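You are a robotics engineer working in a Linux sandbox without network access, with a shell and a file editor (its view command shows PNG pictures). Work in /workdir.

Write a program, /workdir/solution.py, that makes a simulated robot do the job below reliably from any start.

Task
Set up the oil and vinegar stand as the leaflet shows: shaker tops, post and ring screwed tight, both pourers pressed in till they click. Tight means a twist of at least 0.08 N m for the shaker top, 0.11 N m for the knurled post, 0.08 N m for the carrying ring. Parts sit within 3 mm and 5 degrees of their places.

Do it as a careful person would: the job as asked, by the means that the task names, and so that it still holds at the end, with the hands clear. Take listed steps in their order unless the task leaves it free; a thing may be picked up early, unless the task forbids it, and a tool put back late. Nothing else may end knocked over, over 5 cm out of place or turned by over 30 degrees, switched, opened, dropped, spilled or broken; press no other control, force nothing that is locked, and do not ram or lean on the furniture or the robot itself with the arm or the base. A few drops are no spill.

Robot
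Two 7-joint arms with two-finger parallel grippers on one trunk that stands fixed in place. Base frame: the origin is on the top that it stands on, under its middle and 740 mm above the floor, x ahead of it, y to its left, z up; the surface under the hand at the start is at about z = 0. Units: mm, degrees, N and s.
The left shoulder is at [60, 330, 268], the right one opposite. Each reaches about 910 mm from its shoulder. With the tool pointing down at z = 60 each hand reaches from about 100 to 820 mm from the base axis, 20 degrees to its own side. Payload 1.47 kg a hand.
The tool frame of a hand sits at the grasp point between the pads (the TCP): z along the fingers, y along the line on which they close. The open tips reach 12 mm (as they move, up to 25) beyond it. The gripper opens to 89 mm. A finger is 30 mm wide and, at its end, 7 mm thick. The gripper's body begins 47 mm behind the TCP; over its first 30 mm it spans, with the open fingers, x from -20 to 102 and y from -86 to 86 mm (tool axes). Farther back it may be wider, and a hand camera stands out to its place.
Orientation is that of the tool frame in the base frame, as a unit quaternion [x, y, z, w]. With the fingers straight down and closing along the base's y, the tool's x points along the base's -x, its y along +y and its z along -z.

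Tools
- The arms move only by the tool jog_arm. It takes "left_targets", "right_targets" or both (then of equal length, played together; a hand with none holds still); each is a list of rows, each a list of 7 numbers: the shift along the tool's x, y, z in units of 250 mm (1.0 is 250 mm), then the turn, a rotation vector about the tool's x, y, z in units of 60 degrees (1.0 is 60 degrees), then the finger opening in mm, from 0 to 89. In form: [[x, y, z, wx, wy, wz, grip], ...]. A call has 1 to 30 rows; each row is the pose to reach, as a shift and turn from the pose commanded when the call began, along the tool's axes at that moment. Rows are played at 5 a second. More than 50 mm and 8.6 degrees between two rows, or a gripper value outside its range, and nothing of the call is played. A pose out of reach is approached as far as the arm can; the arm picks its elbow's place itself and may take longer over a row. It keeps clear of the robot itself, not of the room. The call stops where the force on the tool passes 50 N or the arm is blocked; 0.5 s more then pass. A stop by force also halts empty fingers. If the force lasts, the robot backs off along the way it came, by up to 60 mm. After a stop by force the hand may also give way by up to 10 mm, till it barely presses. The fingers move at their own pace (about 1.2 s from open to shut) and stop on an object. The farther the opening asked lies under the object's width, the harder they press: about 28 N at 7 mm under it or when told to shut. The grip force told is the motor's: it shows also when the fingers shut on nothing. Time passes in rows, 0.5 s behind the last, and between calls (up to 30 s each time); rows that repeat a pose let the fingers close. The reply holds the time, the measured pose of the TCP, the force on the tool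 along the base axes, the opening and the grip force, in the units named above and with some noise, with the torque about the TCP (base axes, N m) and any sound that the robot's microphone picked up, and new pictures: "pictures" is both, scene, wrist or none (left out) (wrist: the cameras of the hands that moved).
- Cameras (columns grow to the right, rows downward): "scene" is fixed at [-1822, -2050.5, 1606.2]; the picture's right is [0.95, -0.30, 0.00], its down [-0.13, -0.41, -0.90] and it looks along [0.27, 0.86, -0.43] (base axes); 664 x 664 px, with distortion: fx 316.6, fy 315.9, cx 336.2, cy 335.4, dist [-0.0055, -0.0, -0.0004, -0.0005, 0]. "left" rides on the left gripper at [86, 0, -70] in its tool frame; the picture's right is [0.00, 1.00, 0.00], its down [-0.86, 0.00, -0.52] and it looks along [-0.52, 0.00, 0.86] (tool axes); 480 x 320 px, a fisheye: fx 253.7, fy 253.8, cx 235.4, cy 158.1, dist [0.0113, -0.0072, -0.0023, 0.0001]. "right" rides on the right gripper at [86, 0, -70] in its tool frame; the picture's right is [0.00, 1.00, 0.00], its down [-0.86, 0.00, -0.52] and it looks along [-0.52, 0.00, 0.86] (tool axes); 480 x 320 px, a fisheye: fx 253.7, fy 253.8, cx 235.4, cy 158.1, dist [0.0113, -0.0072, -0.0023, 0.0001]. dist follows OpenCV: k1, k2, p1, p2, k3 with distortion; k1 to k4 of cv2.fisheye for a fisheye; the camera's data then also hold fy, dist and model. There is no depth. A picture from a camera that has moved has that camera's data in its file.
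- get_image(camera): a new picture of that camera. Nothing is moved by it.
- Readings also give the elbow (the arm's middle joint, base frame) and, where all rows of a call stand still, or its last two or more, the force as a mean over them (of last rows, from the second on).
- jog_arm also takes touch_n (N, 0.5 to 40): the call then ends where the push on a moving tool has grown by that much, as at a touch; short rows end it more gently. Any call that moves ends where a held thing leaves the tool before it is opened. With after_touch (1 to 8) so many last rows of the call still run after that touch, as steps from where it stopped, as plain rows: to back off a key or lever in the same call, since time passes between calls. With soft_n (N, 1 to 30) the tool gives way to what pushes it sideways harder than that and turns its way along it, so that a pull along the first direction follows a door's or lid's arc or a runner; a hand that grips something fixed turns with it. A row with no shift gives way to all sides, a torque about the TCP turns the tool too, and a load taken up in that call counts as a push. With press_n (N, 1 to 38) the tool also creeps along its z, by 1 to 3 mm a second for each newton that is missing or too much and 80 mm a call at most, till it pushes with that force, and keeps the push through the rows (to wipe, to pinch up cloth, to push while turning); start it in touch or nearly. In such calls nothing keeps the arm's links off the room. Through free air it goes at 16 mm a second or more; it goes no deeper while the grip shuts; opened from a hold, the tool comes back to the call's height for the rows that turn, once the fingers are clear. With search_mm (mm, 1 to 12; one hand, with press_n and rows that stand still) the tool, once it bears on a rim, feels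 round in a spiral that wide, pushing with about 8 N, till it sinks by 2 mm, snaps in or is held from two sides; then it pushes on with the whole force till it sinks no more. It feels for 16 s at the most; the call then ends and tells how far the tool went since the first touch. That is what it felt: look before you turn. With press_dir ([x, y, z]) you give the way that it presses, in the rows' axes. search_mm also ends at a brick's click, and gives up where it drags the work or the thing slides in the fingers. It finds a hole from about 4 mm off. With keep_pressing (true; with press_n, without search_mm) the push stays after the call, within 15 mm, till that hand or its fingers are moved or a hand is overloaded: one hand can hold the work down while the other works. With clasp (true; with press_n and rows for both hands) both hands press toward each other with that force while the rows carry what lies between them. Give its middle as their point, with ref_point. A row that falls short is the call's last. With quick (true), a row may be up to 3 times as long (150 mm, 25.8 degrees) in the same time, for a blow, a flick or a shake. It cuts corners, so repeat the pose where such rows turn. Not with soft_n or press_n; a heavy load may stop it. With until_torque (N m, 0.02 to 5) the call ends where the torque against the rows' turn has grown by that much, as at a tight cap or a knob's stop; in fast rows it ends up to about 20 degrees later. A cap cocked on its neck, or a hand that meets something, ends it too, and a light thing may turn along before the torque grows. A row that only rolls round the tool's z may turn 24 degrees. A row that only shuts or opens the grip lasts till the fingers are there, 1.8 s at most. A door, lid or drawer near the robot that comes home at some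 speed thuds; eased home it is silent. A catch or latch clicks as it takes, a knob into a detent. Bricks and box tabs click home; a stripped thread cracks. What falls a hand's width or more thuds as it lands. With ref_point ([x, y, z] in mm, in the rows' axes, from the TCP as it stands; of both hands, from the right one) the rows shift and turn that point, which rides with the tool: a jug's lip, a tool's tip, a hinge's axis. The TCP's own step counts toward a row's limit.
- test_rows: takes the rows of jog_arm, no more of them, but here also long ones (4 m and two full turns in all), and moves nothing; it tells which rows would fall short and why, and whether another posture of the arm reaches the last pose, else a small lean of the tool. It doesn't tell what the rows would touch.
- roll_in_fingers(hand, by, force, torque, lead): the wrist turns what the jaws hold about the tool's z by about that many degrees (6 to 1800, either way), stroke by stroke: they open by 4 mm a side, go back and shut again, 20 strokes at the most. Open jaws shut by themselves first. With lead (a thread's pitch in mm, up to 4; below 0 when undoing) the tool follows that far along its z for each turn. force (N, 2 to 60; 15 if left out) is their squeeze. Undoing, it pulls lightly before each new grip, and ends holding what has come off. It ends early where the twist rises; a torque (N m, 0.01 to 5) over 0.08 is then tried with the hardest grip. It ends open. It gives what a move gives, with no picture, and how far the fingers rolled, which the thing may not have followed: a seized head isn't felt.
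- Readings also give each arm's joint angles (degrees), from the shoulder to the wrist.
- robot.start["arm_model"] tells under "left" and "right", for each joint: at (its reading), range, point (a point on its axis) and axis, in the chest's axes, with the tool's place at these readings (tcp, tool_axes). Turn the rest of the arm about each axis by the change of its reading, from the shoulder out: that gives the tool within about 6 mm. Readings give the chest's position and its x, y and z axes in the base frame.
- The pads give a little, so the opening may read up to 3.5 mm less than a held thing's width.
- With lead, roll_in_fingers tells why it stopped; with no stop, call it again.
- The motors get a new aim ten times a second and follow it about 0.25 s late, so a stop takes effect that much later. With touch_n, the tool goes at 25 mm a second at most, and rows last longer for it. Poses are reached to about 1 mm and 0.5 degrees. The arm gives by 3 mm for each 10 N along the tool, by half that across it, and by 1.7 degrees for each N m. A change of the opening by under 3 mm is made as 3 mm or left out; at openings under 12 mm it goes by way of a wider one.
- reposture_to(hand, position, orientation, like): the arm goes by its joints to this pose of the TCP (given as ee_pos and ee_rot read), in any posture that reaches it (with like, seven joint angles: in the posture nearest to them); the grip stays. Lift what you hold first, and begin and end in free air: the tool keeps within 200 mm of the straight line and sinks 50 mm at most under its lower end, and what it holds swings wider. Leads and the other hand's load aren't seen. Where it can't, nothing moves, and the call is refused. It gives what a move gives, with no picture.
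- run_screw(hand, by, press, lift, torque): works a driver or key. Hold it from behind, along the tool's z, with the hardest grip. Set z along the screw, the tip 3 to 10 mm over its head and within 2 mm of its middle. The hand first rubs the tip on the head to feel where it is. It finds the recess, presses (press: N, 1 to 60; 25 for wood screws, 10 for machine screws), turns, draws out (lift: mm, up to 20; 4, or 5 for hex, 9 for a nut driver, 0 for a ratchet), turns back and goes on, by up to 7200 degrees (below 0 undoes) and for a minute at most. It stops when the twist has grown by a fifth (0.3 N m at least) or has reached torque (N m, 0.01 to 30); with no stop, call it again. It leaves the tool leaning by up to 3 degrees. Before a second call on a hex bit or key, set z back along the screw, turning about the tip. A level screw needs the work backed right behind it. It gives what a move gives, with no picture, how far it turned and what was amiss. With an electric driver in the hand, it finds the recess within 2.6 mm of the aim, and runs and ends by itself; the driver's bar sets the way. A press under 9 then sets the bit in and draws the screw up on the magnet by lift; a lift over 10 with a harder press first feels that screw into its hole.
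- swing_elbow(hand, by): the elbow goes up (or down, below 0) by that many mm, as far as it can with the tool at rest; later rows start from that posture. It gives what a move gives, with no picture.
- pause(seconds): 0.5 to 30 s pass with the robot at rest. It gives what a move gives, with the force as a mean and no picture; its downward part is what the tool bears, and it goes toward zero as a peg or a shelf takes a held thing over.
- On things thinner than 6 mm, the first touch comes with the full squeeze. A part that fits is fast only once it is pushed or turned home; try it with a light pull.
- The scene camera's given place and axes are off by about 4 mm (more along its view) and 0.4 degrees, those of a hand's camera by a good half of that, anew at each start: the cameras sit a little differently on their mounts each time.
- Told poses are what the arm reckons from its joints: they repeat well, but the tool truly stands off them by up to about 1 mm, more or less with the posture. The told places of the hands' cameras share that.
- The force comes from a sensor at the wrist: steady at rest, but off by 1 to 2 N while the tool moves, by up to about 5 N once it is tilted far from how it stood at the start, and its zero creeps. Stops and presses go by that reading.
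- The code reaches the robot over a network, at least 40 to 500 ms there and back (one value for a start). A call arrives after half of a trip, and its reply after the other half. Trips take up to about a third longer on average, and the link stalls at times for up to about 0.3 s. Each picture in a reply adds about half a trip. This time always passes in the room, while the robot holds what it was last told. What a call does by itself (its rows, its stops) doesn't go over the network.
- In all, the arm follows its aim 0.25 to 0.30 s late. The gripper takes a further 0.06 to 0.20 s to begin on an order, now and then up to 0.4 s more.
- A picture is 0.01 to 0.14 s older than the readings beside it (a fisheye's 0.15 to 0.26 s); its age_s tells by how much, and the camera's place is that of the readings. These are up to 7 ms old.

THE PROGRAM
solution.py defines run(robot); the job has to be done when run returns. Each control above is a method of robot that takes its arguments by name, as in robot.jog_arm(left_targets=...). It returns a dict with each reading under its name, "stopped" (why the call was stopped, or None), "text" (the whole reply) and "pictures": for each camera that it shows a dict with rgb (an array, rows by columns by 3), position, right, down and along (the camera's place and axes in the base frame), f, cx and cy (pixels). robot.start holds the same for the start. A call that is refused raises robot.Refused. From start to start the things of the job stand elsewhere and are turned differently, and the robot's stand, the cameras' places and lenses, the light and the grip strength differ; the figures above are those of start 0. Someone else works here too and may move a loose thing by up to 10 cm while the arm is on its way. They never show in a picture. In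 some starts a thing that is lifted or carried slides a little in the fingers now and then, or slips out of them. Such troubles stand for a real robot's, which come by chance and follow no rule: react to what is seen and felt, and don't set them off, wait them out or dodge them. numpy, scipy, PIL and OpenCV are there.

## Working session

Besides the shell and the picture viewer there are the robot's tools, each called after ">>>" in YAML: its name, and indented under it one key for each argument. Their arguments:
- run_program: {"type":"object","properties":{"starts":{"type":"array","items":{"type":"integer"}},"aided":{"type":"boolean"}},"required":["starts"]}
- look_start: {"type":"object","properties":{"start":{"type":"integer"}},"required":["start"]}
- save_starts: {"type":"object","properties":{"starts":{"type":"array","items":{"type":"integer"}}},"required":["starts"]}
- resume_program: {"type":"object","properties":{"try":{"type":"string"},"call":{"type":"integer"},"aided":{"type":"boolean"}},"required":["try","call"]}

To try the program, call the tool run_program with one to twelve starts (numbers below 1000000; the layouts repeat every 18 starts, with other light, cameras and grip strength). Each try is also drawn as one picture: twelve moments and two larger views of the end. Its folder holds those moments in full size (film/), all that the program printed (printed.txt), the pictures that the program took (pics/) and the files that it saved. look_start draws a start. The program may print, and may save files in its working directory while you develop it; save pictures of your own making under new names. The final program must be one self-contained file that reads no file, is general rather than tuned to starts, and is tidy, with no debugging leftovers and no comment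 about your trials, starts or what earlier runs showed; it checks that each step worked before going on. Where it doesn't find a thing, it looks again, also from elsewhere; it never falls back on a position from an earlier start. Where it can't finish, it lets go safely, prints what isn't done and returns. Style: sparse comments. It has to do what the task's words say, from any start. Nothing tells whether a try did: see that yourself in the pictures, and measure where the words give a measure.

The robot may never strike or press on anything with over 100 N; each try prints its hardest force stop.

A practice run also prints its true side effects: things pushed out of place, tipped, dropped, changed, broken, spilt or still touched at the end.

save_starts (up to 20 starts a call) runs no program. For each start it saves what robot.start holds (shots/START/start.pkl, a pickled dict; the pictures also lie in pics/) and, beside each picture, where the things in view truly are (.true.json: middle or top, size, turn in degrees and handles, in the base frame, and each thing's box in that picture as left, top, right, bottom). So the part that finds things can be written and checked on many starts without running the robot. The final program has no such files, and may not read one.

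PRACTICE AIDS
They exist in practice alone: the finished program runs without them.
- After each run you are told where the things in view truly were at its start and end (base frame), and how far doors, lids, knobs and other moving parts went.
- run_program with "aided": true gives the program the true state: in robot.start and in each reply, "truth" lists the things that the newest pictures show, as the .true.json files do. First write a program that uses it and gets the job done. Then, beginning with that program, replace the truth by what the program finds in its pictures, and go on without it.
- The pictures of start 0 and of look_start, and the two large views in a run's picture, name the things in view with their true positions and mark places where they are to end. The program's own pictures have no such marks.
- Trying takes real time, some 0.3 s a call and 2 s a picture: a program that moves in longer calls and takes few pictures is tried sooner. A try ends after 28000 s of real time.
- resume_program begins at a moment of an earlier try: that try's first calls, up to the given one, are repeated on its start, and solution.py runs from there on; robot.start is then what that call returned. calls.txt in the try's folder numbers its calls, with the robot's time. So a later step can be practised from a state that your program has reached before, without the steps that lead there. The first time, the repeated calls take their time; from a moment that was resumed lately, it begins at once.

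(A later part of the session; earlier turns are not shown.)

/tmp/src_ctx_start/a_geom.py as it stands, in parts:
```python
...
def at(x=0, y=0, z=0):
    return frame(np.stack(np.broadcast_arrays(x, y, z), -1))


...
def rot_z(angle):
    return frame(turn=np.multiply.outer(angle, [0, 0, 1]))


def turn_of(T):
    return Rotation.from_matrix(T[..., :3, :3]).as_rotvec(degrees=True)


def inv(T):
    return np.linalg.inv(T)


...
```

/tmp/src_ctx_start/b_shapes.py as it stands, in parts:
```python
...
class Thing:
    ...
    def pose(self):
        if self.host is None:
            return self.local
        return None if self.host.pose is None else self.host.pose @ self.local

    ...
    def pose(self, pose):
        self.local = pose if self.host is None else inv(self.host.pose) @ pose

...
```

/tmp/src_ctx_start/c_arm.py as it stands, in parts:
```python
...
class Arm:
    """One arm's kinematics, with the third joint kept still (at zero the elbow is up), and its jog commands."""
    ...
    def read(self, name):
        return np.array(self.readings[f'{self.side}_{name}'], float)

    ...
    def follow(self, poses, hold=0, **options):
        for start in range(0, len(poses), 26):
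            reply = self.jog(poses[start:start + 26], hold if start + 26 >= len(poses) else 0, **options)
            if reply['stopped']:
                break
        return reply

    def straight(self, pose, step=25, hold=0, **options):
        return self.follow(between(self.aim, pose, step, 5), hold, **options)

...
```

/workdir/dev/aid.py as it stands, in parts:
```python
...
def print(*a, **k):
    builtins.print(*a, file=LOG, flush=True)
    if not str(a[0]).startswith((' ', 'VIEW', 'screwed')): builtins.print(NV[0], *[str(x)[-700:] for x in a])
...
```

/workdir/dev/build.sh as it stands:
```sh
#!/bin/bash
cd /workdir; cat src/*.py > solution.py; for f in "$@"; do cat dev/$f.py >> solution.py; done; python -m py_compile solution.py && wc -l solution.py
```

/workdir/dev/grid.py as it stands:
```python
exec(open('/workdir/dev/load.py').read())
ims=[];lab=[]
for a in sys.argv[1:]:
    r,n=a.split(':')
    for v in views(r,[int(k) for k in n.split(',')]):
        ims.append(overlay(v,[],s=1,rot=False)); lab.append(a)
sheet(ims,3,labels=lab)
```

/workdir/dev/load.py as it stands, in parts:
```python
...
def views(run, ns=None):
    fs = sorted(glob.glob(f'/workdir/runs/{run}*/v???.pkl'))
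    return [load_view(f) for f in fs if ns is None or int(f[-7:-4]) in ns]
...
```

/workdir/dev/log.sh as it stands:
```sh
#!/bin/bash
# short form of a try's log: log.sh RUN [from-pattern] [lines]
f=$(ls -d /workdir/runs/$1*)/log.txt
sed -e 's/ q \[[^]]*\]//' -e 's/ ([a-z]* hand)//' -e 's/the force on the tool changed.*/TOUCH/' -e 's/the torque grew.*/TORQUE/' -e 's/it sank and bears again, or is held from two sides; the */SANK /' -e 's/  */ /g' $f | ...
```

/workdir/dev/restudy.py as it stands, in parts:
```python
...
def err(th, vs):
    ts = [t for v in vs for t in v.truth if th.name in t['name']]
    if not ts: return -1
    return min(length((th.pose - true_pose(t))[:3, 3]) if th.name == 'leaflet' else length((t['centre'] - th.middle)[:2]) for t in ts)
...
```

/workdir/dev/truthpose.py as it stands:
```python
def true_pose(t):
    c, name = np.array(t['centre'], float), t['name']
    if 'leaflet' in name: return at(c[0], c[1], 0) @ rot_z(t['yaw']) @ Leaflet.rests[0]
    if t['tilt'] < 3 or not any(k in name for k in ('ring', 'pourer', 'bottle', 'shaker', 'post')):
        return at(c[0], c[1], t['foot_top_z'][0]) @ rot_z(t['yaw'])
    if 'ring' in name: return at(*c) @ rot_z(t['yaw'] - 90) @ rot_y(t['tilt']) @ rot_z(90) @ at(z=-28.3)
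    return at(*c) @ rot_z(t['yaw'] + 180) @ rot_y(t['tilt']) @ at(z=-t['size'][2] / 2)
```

```bash
cd /workdir && cat > /tmp/p1.py <<'EOF'
_fit = fit
def fit(thing, views, sigma, pivot=None, others=()):
    u = _fit(thing, views, sigma, pivot, others)
    if thing.name != 'fingers' and u > thing.sharpness - .12: print('   ', thing.name, len(views), round(u, 2), round(err(thing, views)), 'ACC' if u > thing.sharpness else '')
    return u
EOF
(PATCH=/tmp/p1.py python dev/restudy.py 028 > /tmp/o1.txt &  PATCH=/tmp/p1.py python dev/restudy.py 029 030 > /tmp/o2.txt; wait); grep -h "^0" /tmp/o1.txt /tmp/o2.txt; python - <<'EOF'
import collections
S = collections.defaultdict(list)
for l in open('/tmp/o1.txt').readlines() + open('/tmp/o2.txt').readlines():
    if l.startswith('  '):
        w = l.replace('ACC', '').split(); S[' '.join(w[:-3])].append((float(w[-2]), int(w[-1])))
for k, v in S.items():
    print(k, 'GOOD', sorted(u for u, e in v if 0 <= e < 7), 'BAD', sorted((u, e) for u, e in v if e >= 7))
EOF
```

```text
028_start10 7 11s plinth@2:1 leaflet@7:2 block@2:3 bottle@2:1 bottle@2:4 shaker@6:1 shaker@2:2 post@4:1 ring@4:2 pourer@6:1 pourer@6:1 top@6:3 top@6:3
028_start11 7 6s plinth@2:1 leaflet@3:2 block@2:4 bottle@2:1 bottle@2:3 shaker@2:2 shaker@2:2 post@2:2 ring@2:2 pourer@2:5 pourer@3:2 top@3:1 top@7:1
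028_start12 11 13s plinth@2:2 leaflet@3:1 block@3:1 bottle@2:4 bottle@2:2 shaker@2:3 shaker@2:2 post@4:2 ring@4:2 pourer@5:2 pourer@7:3 top@7:4 shaker top MISSING
028_start13 5 7s plinth@2:2 leaflet@5:2 block@3:2 bottle@2:1 bottle@2:1 shaker@2:3 shaker@2:2 post@3:2 ring@3:0 pourer@4:1 pourer@4:2 top@4:3 top@4:3
028_start14 11 16s plinth@2:2 leaflet@10:3 block@7:5 bottle@2:1 bottle@2:2 shaker@2:1 shaker@2:1 post@7:1 ring@7:5 pourer@3:2 pourer MISSING shaker top MISSING shaker top MISSING
028_start15 9 7s plinth@2:1 leaflet@3:2 block@2:3 bottle@2:1 bottle@2:2 shaker@2:3 shaker@2:5 post@2:0 ring@9:347!!! pourer@3:2 pourer@7:4 top@7:3 top@7:2
028_start4 6 7s plinth@2:1 leaflet@4:2 block@3:1 bottle@2:2 bottle@2:2 shaker@2:2 shaker@2:1 post@3:1 ring@3:0 pourer@4:1 pourer@6:2 top@6:2 top@6:1
028_start5 11 12s plinth@2:2 leaflet@5:2 block@4:1 bottle@2:4 bottle@2:3 shaker@2:4 shaker@2:3 post@7:1 ring@10:3 pourer@4:3 pourer MISSING shaker top MISSING shaker top MISSING
028_start6 11 7s plinth@2:2 leaflet@3:1 block@3:3 bottle@2:2 bottle@2:1 shaker@2:5 shaker@2:2 post@4:1 ring@4:2 pourer MISSING pourer MISSING shaker top MISSING shaker top MISSING
028_start7 4 4s plinth@2:1 leaflet@2:8 block@3:1 bottle@3:2 bottle@2:2 shaker@2:3 shaker@2:2 post@3:1 ring@4:0 pourer@3:1 pourer@3:2 top@3:2 top@3:2
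028_start8 6 5s plinth@2:1 leaflet@3:1 block@3:2 bottle@2:1 bottle@2:2 shaker@2:1 shaker@2:3 post@3:2 ring@3:2 pourer@4:3 pourer@4:2 top@4:1 top@6:2
028_start9 11 8s plinth@2:1 leaflet@7:2 block@4:2 bottle@2:2 bottle@2:1 shaker@2:2 shaker@3:6 post@6:1 ring@6:0 pourer MISSING pourer MISSING shaker top MISSING shaker top MISSING
029_start16 1 0s plinth MISSING leaflet MISSING block MISSING oil bottle MISSING vinegar bottle MISSING salt shaker MISSING pepper shaker MISSING knurled post MISSING carrying ring MISSING pourer MISSING pourer MISSING shaker top MISSING shaker top MISSING
029_start17 5 6s plinth@2:3 leaflet@3:2 block@3:1 bottle@2:3 bottle@2:2 shaker@2:3 shaker@2:3 post@4:2 ring@4:2 pourer@3:2 pourer@4:4 top@4:3 top@5:3
029_start23 7 11s plinth@2:2 leaflet@7:2 block@4:3 bottle@2:2 bottle@2:4 shaker@2:3 shaker@2:2 post@4:4 ring@7:3 pourer@4:4 pourer@7:6 top@7:1 top@7:2
029_start24 6 6s plinth@2:1 leaflet@3:0 block@2:5 bottle@2:2 bottle@2:1 shaker@2:3 shaker@2:2 post@6:3 ring@6:2 pourer@4:4 pourer@4:1 top@4:3 top@4:3
029_start27 8 14s plinth@2:1 leaflet MISSING block@6:1 bottle@3:4 bottle@2:2 shaker@2:3 shaker@3:7 post@6:1 ring@6:1 pourer@5:2 pourer@8:4 top@8:3 top@8:2
029_start30 7 8s plinth@2:1 leaflet@3:4 block@4:2 bottle@2:3 bottle@2:1 shaker@3:2 shaker@2:2 post@4:2 ring@4:1 pourer@4:1 pourer@4:2 top@4:2 shaker top MISSING
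030_start0 4 5s plinth@2:1 leaflet@4:4 block@3:1 bottle@2:4 bottle@2:1 shaker@2:1 shaker@2:2 post@3:1 ring@3:2 pourer@2:3 pourer@3:1 top@3:3 top@3:3
030_start1 11 10s plinth@2:2 leaflet@4:1 block@5:1 bottle@2:2 bottle@2:1 shaker@2:3 shaker@2:2 post@5:1 ring@5:1 pourer@2:1 pourer@4:1 top@4:2 top@11:1
030_start2 6 11s plinth@2:1 leaflet@5:1 block@2:2 bottle@6:0 bottle@5:2 shaker@4:2 shaker@6:3 post@2:3 ring@4:2 pourer@4:1 pourer@4:2 top@4:1 top@4:1
030_start3 11 15s plinth@2:2 leaflet@6:2 block@9:2 bottle@3:1 bottle@3:1 shaker@2:3 shaker@2:2 post@9:5 ring@9:2 pourer@2:3 pourer@11:1 top@11:1 top@11:2
plinth GOOD [0.67, 0.71, 0.71, 0.72, 0.72, 0.73, 0.74, 0.74, 0.77, 0.8, 0.82] BAD []
block GOOD [0.53, 0.54, 0.56, 0.57, 0.64, 0.65, 0.65, 0.66, 0.67, 0.68, 0.7, 0.75, 0.77, 0.77, 0.78, 0.79, 0.83, 0.84, 0.84, 0.86, 0.87, 0.89, 0.9, 0.94] BAD [(0.49, 9), (0.49, 97), (0.51, 10), (0.54, 8), (0.54, 86), (0.56, 7), (0.6, 7)]
oil bottle GOOD [0.4, 0.4, 0.42, 0.42, 0.53, 0.53, 0.54, 0.54, 0.55, 0.56, 0.56, 0.56, 0.56, 0.61, 0.62, 0.63, 0.63, 0.64, 0.64, 0.65, 0.65, 0.72] BAD []
vinegar bottle GOOD [0.44, 0.46, 0.48, 0.49, 0.49, 0.5, 0.5, 0.52, 0.53, 0.54, 0.54, 0.59, 0.59, 0.59, 0.6, 0.62, 0.62, 0.63, 0.64, 0.68, 0.75] BAD []
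pepper shaker GOOD [0.47, 0.49, 0.5, 0.51, 0.52, 0.53, 0.55, 0.57, 0.57, 0.6, 0.61, 0.62, 0.62, 0.65, 0.67, 0.69, 0.71, 0.72, 0.76, 0.78, 0.8, 0.82, 0.82] BAD [(0.55, 7)]
salt shaker GOOD [0.46, 0.5, 0.54, 0.54, 0.56, 0.56, 0.57, 0.57, 0.58, 0.6, 0.62, 0.62, 0.64, 0.68, 0.68, 0.7, 0.76, 0.79, 0.8, 0.82, 0.83, 0.89] BAD [(0.43, 8), (0.49, 7)]
knurled post GOOD [0.58, 0.58, 0.58, 0.6, 0.6, 0.61, 0.65, 0.66, 0.69, 0.69, 0.7, 0.72, 0.73, 0.73, 0.73, 0.74, 0.75, 0.78, 0.79, 0.82, 0.88] BAD []
carrying ring GOOD [0.43, 0.48, 0.49, 0.54, 0.58, 0.59, 0.59, 0.59, 0.63, 0.63, 0.64, 0.67, 0.68, 0.71, 0.72, 0.74, 0.77, 0.78, 0.79, 0.79, 0.79, 0.81, 0.88] BAD [(0.81, 347)]
pourer GOOD [0.57, 0.6, 0.65, 0.66, 0.66, 0.67, 0.69, 0.7, 0.71, 0.72, 0.72, 0.73, 0.76, 0.76, 0.77, 0.77, 0.79, 0.8, 0.8, 0.8, 0.8, 0.81, 0.81, 0.82, 0.82, 0.83, 0.83, 0.83, 0.83, 0.83, 0.85, 0.85, 0.85, 0.86, 0.86, 0.87, 0.9, 0.9, 0.91, 0.91, 0.93] BAD [(0.57, 785), (0.57, 797)]
shaker top GOOD [0.62, 0.64, 0.68, 0.69, 0.69, 0.71, 0.71, 0.76, 0.79, 0.79, 0.8, 0.8, 0.83, 0.84, 0.85, 0.85, 0.85, 0.85, 0.86, 0.86, 0.86, 0.87, 0.87, 0.88, 0.89, 0.9, 0.9, 0.92, 0.92, 0.93, 0.95, 0.96] BAD [(0.5, 709), (0.52, 157), (0.52, 555), (0.59, 557)]
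leaflet GOOD [0.62, 0.74, 0.75, 0.8, 0.81, 0.82, 0.83, 0.85, 0.87, 0.87, 0.89, 0.9, 0.9, 0.91, 0.91, 0.91, 0.92, 0.94, 0.96, 0.98] BAD [(0.81, 8)]
```

```bash
cd /workdir && python - <<'EOF'
exec(open('/workdir/dev/load.py').read())
for v in views('028_start15'):
    print([(t['name'], t['centre']) for t in v.truth if 'ring' in t['name']])
EOF
python dev/grid.py 028_start15:1,2,3,7,8,9
```

```text
[('carrying ring', [617.0, -215.0, 7.0])]
[('carrying ring', [617.0, -215.0, 7.0])]
[('carrying ring', [617.0, -215.0, 7.0])]
[('carrying ring', [617.0, -215.0, 7.0])]
[('carrying ring', [617.0, -215.0, 7.0])]
[('carrying ring', [617.0, -215.0, 7.0])]
[('carrying ring', [617.0, -215.0, 7.0])]
[('carrying ring', [617.0, -215.0, 7.0])]
[('carrying ring', [617.0, -215.0, 7.0])]
[('carrying ring', [617.0, -215.0, 7.0])]
[('carrying ring', [617.0, -215.0, 7.0])]
```

View /tmp/m.png

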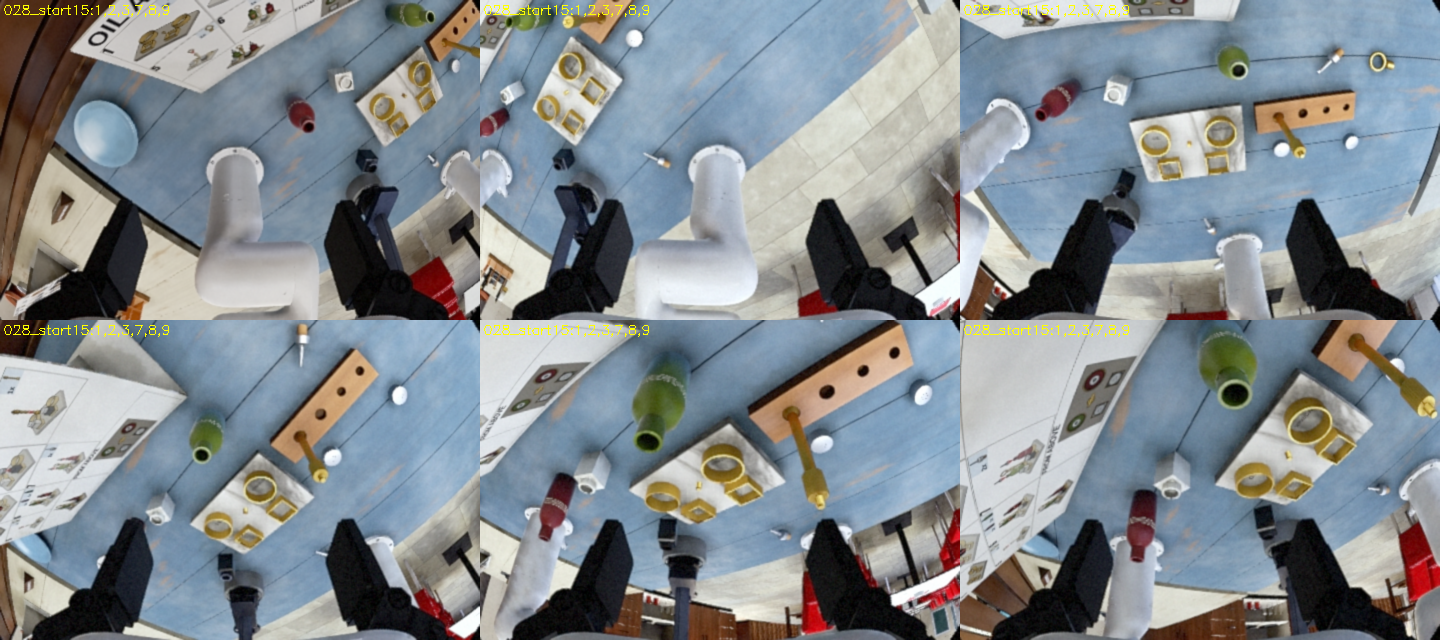

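```bash
cd /workdir && dev/log.sh 030_start0 "VIEW 33" 14; grep -n -E "^ *(2[3-7][0-9])\b" runs/030_start0/calls.txt | cut -c1-130 | head -50; dev/log.sh 030_start0 "VIEW 44" 22
```

```text
VIEW 33 reach_down left cpu 16
 fit plinth 0.78 moved [ 2. 1.1 -0.1] [ 0. 0. -0.1] truth [304.0, -49.0, 20.0] -90.0 0 err [ 1.9 0. 65.9]
 fit carrying ring 0.79 moved [-0.6 -0.2 0. ] [ 0. 0. -0.1] truth [316.0, -49.0, 183.0] -45.0 0 err [ 1.7 -0.3 -1.3]
 354 l jog1 [318. -49.5 256.7] w 55.6 F [ 0.1 -0.4 0.3] Tz 0.01 
 356 l jog9 {'touch_n': 7} [317.7 -49.6 210.3] w 55.6 F [-0.2 -0.5 0. ] Tz 0.01 
 358 l jog1 [317.7 -49.7 210.5] w 6.8 F [-0.2 -0.4 0. ] Tz -0.01 
 361 l jog15 [317.8 -49.6 215.8] w 6.8 F [-0.3 -0.6 -0.3] Tz 0.01 
 364 l jog9 [317.8 -49.6 215.3] w 6.8 F [-0.3 -0.7 -0.6] Tz 0.02 
 366 l jog9 {'touch_n': 4} [317.3 -50. 210.9] w 6.8 F [-1.9 -0.5 0.8] Tz 0.02 row 7: TOUCH
 366 l jog1 [317.3 -50. 210.9] w 6.8 F [-1.9 -0.5 0.9] Tz 0.01 
 368 l jog7 {'until_torque': 0.2} [316.6 -48. 210.4] w 6.8 F [-5.9 2.6 2.6] Tz 0.03 
 370 l jog1 [316.9 -47.6 210.3] w 55.6 F [ 0. -0.2 0.1] Tz 0.02 
 373 l jog9 [318.1 -48.3 209.7] w 56.0 F [-0.1 -0.5 -0.1] Tz 0.03 
 375 l jog1 [317.9 -49.3 209.6] w 6.8 F [-1.8 -2.6 0.4] Tz 0.02 
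230:230 372.9 s jog_arm
231:231 374.8 s jog_arm
232:232 377.1 s jog_arm
233:233 379.2 s jog_arm
234:234 381.6 s jog_arm
235:235 383.4 s jog_arm
236:236 385.8 s jog_arm
237:237 387.4 s jog_arm
238:238 389.9 s jog_arm
239:239 391.6 s jog_arm
240:240 394.0 s jog_arm
241:241 395.6 s jog_arm
242:242 398.0 s jog_arm
243:243 399.6 s jog_arm
244:244 402.0 s jog_arm
245:245 403.4 s jog_arm
246:246 405.8 s jog_arm
247:247 407.6 s jog_arm
248:248 410.8 s jog_arm
249:249 412.8 s jog_arm
250:250 415.2 s jog_arm
251:251 416.8 s jog_arm
252:252 420.4 s jog_arm
253:253 421.8 s jog_arm
254:254 423.0 s jog_arm
255:255 424.1 s pause
256:256 424.2 s get_image
257:257 426.1 s jog_arm
258:258 427.2 s reposture_to
259:259 428.5 s reposture_to
260:260 429.6 s pause
261:261 429.7 s get_image
262:262 430.7 s jog_arm
263:263 433.1 s jog_arm
264:264 434.7 s jog_arm
265:265 436.7 s jog_arm
266:266 438.5 s reposture_to
267:267 439.7 s reposture_to
268:268 440.8 s pause
269:269 440.9 s get_image
270:270 442.1 s jog_arm
271:271 443.2 s jog_arm
272:272 447.9 s jog_arm
273:273 448.9 s jog_arm
274:274 450.1 s jog_arm
275:275 451.2 s pause
276:276 451.3 s get_image
277:277 453.6 s jog_arm
278:278 455.2 s reposture_to
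279:279 456.5 s reposture_to
VIEW 44 reach_down left cpu 23
 fit plinth 0.75 moved [ 1.8 1.5 -0.3] [ 0. 0. -0.4] truth [304.0, -49.0, 20.0] -90.0 0 err [ 1.5 0.5 71.2]
 fit pourer 0.9 moved [ 0.2 -0.7 0. ] [ 0. 0. -0.] truth [335.0, 9.0, 152.0] 15.0 0 err [ 1.4 -0.2 -0.3]
 526 l jog1 [336.6 8.1 223.6] w 13.2 F [-0.2 -0.3 0.5] Tz 0.01 
 528 l jog9 {'touch_n': 7} [336.4 8.8 178.2] w 13.2 F [-0.3 -0.5 0. ] Tz 0.02 
 529 l jog1 [336.5 8.6 174.7] w 13.2 F [-0.3 -0.3 0.1] Tz 0.02 
 530 l jog1 [336.7 8.4 174.5] w 13.2 F [-0.2 -0.4 2.1] Tz 0.02 
 530 l jog1 [336.9 8.2 174.4] w 13.2 F [-0.8 0.2 4.3] Tz 0.02 
 531 l jog1 [336.7 8.1 174.3] w 13.6 F [-0.2 0.6 6. ] Tz 0.01 
 532 l jog1 [336.9 8.2 174.1] w 13.6 F [-1.3 0.5 8.9] Tz 0.01 
 533 l jog1 [337.2 7.2 174.1] w 13.6 F [-1.5 1.1 11. ] Tz 0.02 
 534 l jog1 [337.9 7.1 174.1] w 13.6 F [-1.8 1. 12.5] Tz 0.01 
 534 l jog1 [337.8 6.9 174. ] w 14.0 F [-1.9 1.2 13.9] Tz 0.02 
 535 l jog1 [338. 6.6 174. ] w 14.0 F [-1.8 1.7 16. ] Tz 0.02 
 536 l jog1 [338.2 6.1 174. ] w 14.0 F [-1.9 1.7 17.3] Tz 0.02 
 537 l jog1 [338.3 6.3 173.4] w 14.0 F [-2.4 1.9 19.2] Tz 0.02 {'heard': 'snap'}
 539 l jog8 [336.7 9.2 239. ] w 13.2 F [-0.2 -0.5 0.4] Tz 0.02 
VIEW 45 check_seated left cpu 24
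 fit plinth 0.74 moved [ 0. -0.1 -0.2] [0. 0. 0.1] truth [304.0, -49.0, 20.0] -90.0 0 err [ 1.5 0.4 70.8]
 fit pourer 0.79 moved [ 0.2 -0.2 -0.2] [ 0.1 0.4 -0. ] truth [335.0, 9.0, 151.0] 15.0 0 err [ 1.8 -0.5 -0.5]
 542 l jog1 [336.7 9.2 238.5] w 47.2 F [ 0.1 -0.4 0. ] Tz 0.01 
 544 l rep [306.5 -67.1 336.8] w 47.2 F [-0.6 -0.2 0.1] Tz 0.04 
```

```bash
cd /workdir && grep -E " 35[0-9]\.[0-9] s" runs/030_start0/calls.txt; cat > dev/x_ring.py <<'EOF'

def run(robot):
    st = dict(robot.start); print([k for k in st if 'model' in k or 'chest' in k])
    arm = Arm(robot, 'left', st); arm.grip = 0; home = arm.aim; sign = 1
    def say(m): print(m, np.round(arm.pose[:3, 3], 1), np.round(turn_of(inv(home) @ arm.pose)[2], 1), arm.read('wrist_force'), arm.read('wrist_torque')[2])
    for lift in (0, 1.5, 2.5, 3.5):
        base = arm.aim
        if lift: arm.straight(base @ at(z=-lift), step=.35); say(f'lift {lift}')
        arm.straight(arm.aim @ rot_z(30)); say('turned')
        arm.straight(base @ rot_z(30), step=1); say('down')
        r = arm.follow(arm.aim @ rot_z(-np.arange(2, 45, 2.)), until_torque=.05); say('back')
        arm.straight(base @ rot_z(turn_of(inv(base) @ arm.pose)[2] + 3))
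EOF
dev/build.sh x_ring
```

```text
218 350.9 s reposture_to
219 352.0 s pause
220 352.3 s get_image
221 353.5 s jog_arm
222 355.9 s jog_arm
223 357.7 s jog_arm
1436 solution.py
```

>>> resume_program:
  try: "030_start0"
  call: 223

```text
start 0: the program ran to its end; ended at 388 s after 19 calls; force stops 0; side effects: ladoxydo handle is still touched; picture: runs/031_start0/film.png
truly, at the start (base frame, mm): salt shaker middle [272.0, 148.0, 29.0], turned -31.0 degrees; pepper shaker middle [229.0, -221.0, 29.0], turned 173.0 degrees; oil bottle middle [418.0, 136.0, 58.0], turned -130.0 degrees; vinegar bottle middle [149.0, 120.0, 58.0], turned -165.0 degrees; shaker top middle [257.0, -326.0, 9.0], turned 134.0 degrees; shaker top middle [180.0, -341.0, 9.0], turned -79.0 degrees; knurled post middle [368.0, -246.0, 75.0], turned -91.0 degrees; carrying ring middle [440.0, -21.0, 7.0], turned -56.0 degrees; pourer middle [125.0, -161.0, 11.0], turned 48.0 degrees; leaflet middle [635.0, -140.0, 133.0], turned -100.0 degrees; marble plinth middle [305.0, -50.0, 20.0], turned -90.0 degrees
truly, at the end (base frame, mm): salt shaker middle [269.0, -4.0, 49.0], turned -2.0 degrees; pepper shaker middle [268.0, -94.0, 49.0], turned 179.0 degrees; oil bottle middle [418.0, 136.0, 58.0], turned -130.0 degrees; vinegar bottle middle [149.0, 120.0, 58.0], turned -165.0 degrees; shaker top middle [269.0, -4.0, 77.0], turned -111.0 degrees; shaker top middle [268.0, -94.0, 77.0], turned 86.0 degrees; knurled post middle [317.0, -49.0, 90.0], turned -57.0 degrees; carrying ring middle [317.0, -49.0, 183.0], turned -121.0 degrees; pourer middle [67.0, -185.0, 11.0], turned -88.0 degrees; pourer middle [125.0, -161.0, 11.0], turned 48.0 degrees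; marble plinth middle [305.0, -49.0, 20.0], turned -90.0 degrees; fittings block middle [367.0, -306.0, 10.0], turned -91.0 degrees; leaflet middle [635.0, -140.0, 133.0], turned -100.0 degrees
['chest position', 'chest axes', 'arm_model']
turned [317.3 -49.7 210.7] 29.8 [-0.4 -0.8  0.2] 0.01
down [317.3 -49.7 210.7] 29.8 [-0.6 -0.7  0.2] 0.0
back [317.6 -49.5 210.8] -14.1 [-0.3 -0.3  0.2] 0.01
lift 1.5 [317.6 -49.5 212.1] -11.2 [-0.2 -0.7  0. ] 0.01
turned [317.5 -49.7 212.1] 19.0 [-0.2 -0.1  0.4] 0.01
down [317.4 -49.8 210.7] 18.9 [-0.1 -0.7  0.5] 0.01
back [317.4 -49.8 210.7] 15.7 [ 0.  -0.2  0.3] 0.02
lift 2.5 [317.7 -49.4 213.1] 18.8 [-0.7 -0.9 -0.4] 0.01
turned [317.1 -49.7 213.2] 49.1 [-0.7 -0.4 -0.2] 0.02
down [317.2 -49.6 210.8] 49.0 [-2.5 -0.1  0.6] 0.01
back [317.1 -49.5 210.8] 44.2 [-1.1 -0.6  0.3] 0.03
lift 3.5 [317.6 -50.  213.7] 46.9 [-0.9 -0.1 -0.6] 0.02
turned [317.2 -50.  213.9] 77.0 [-0.4 -0.5 -0.1] 0.02
down [316.8 -49.6 210.6] 77.0 [-3.6  1.8  1.2] 0.02
back [316.8 -49.5 210.6] 72.3 [-1.1 -0.4  0.5] 0.02
```

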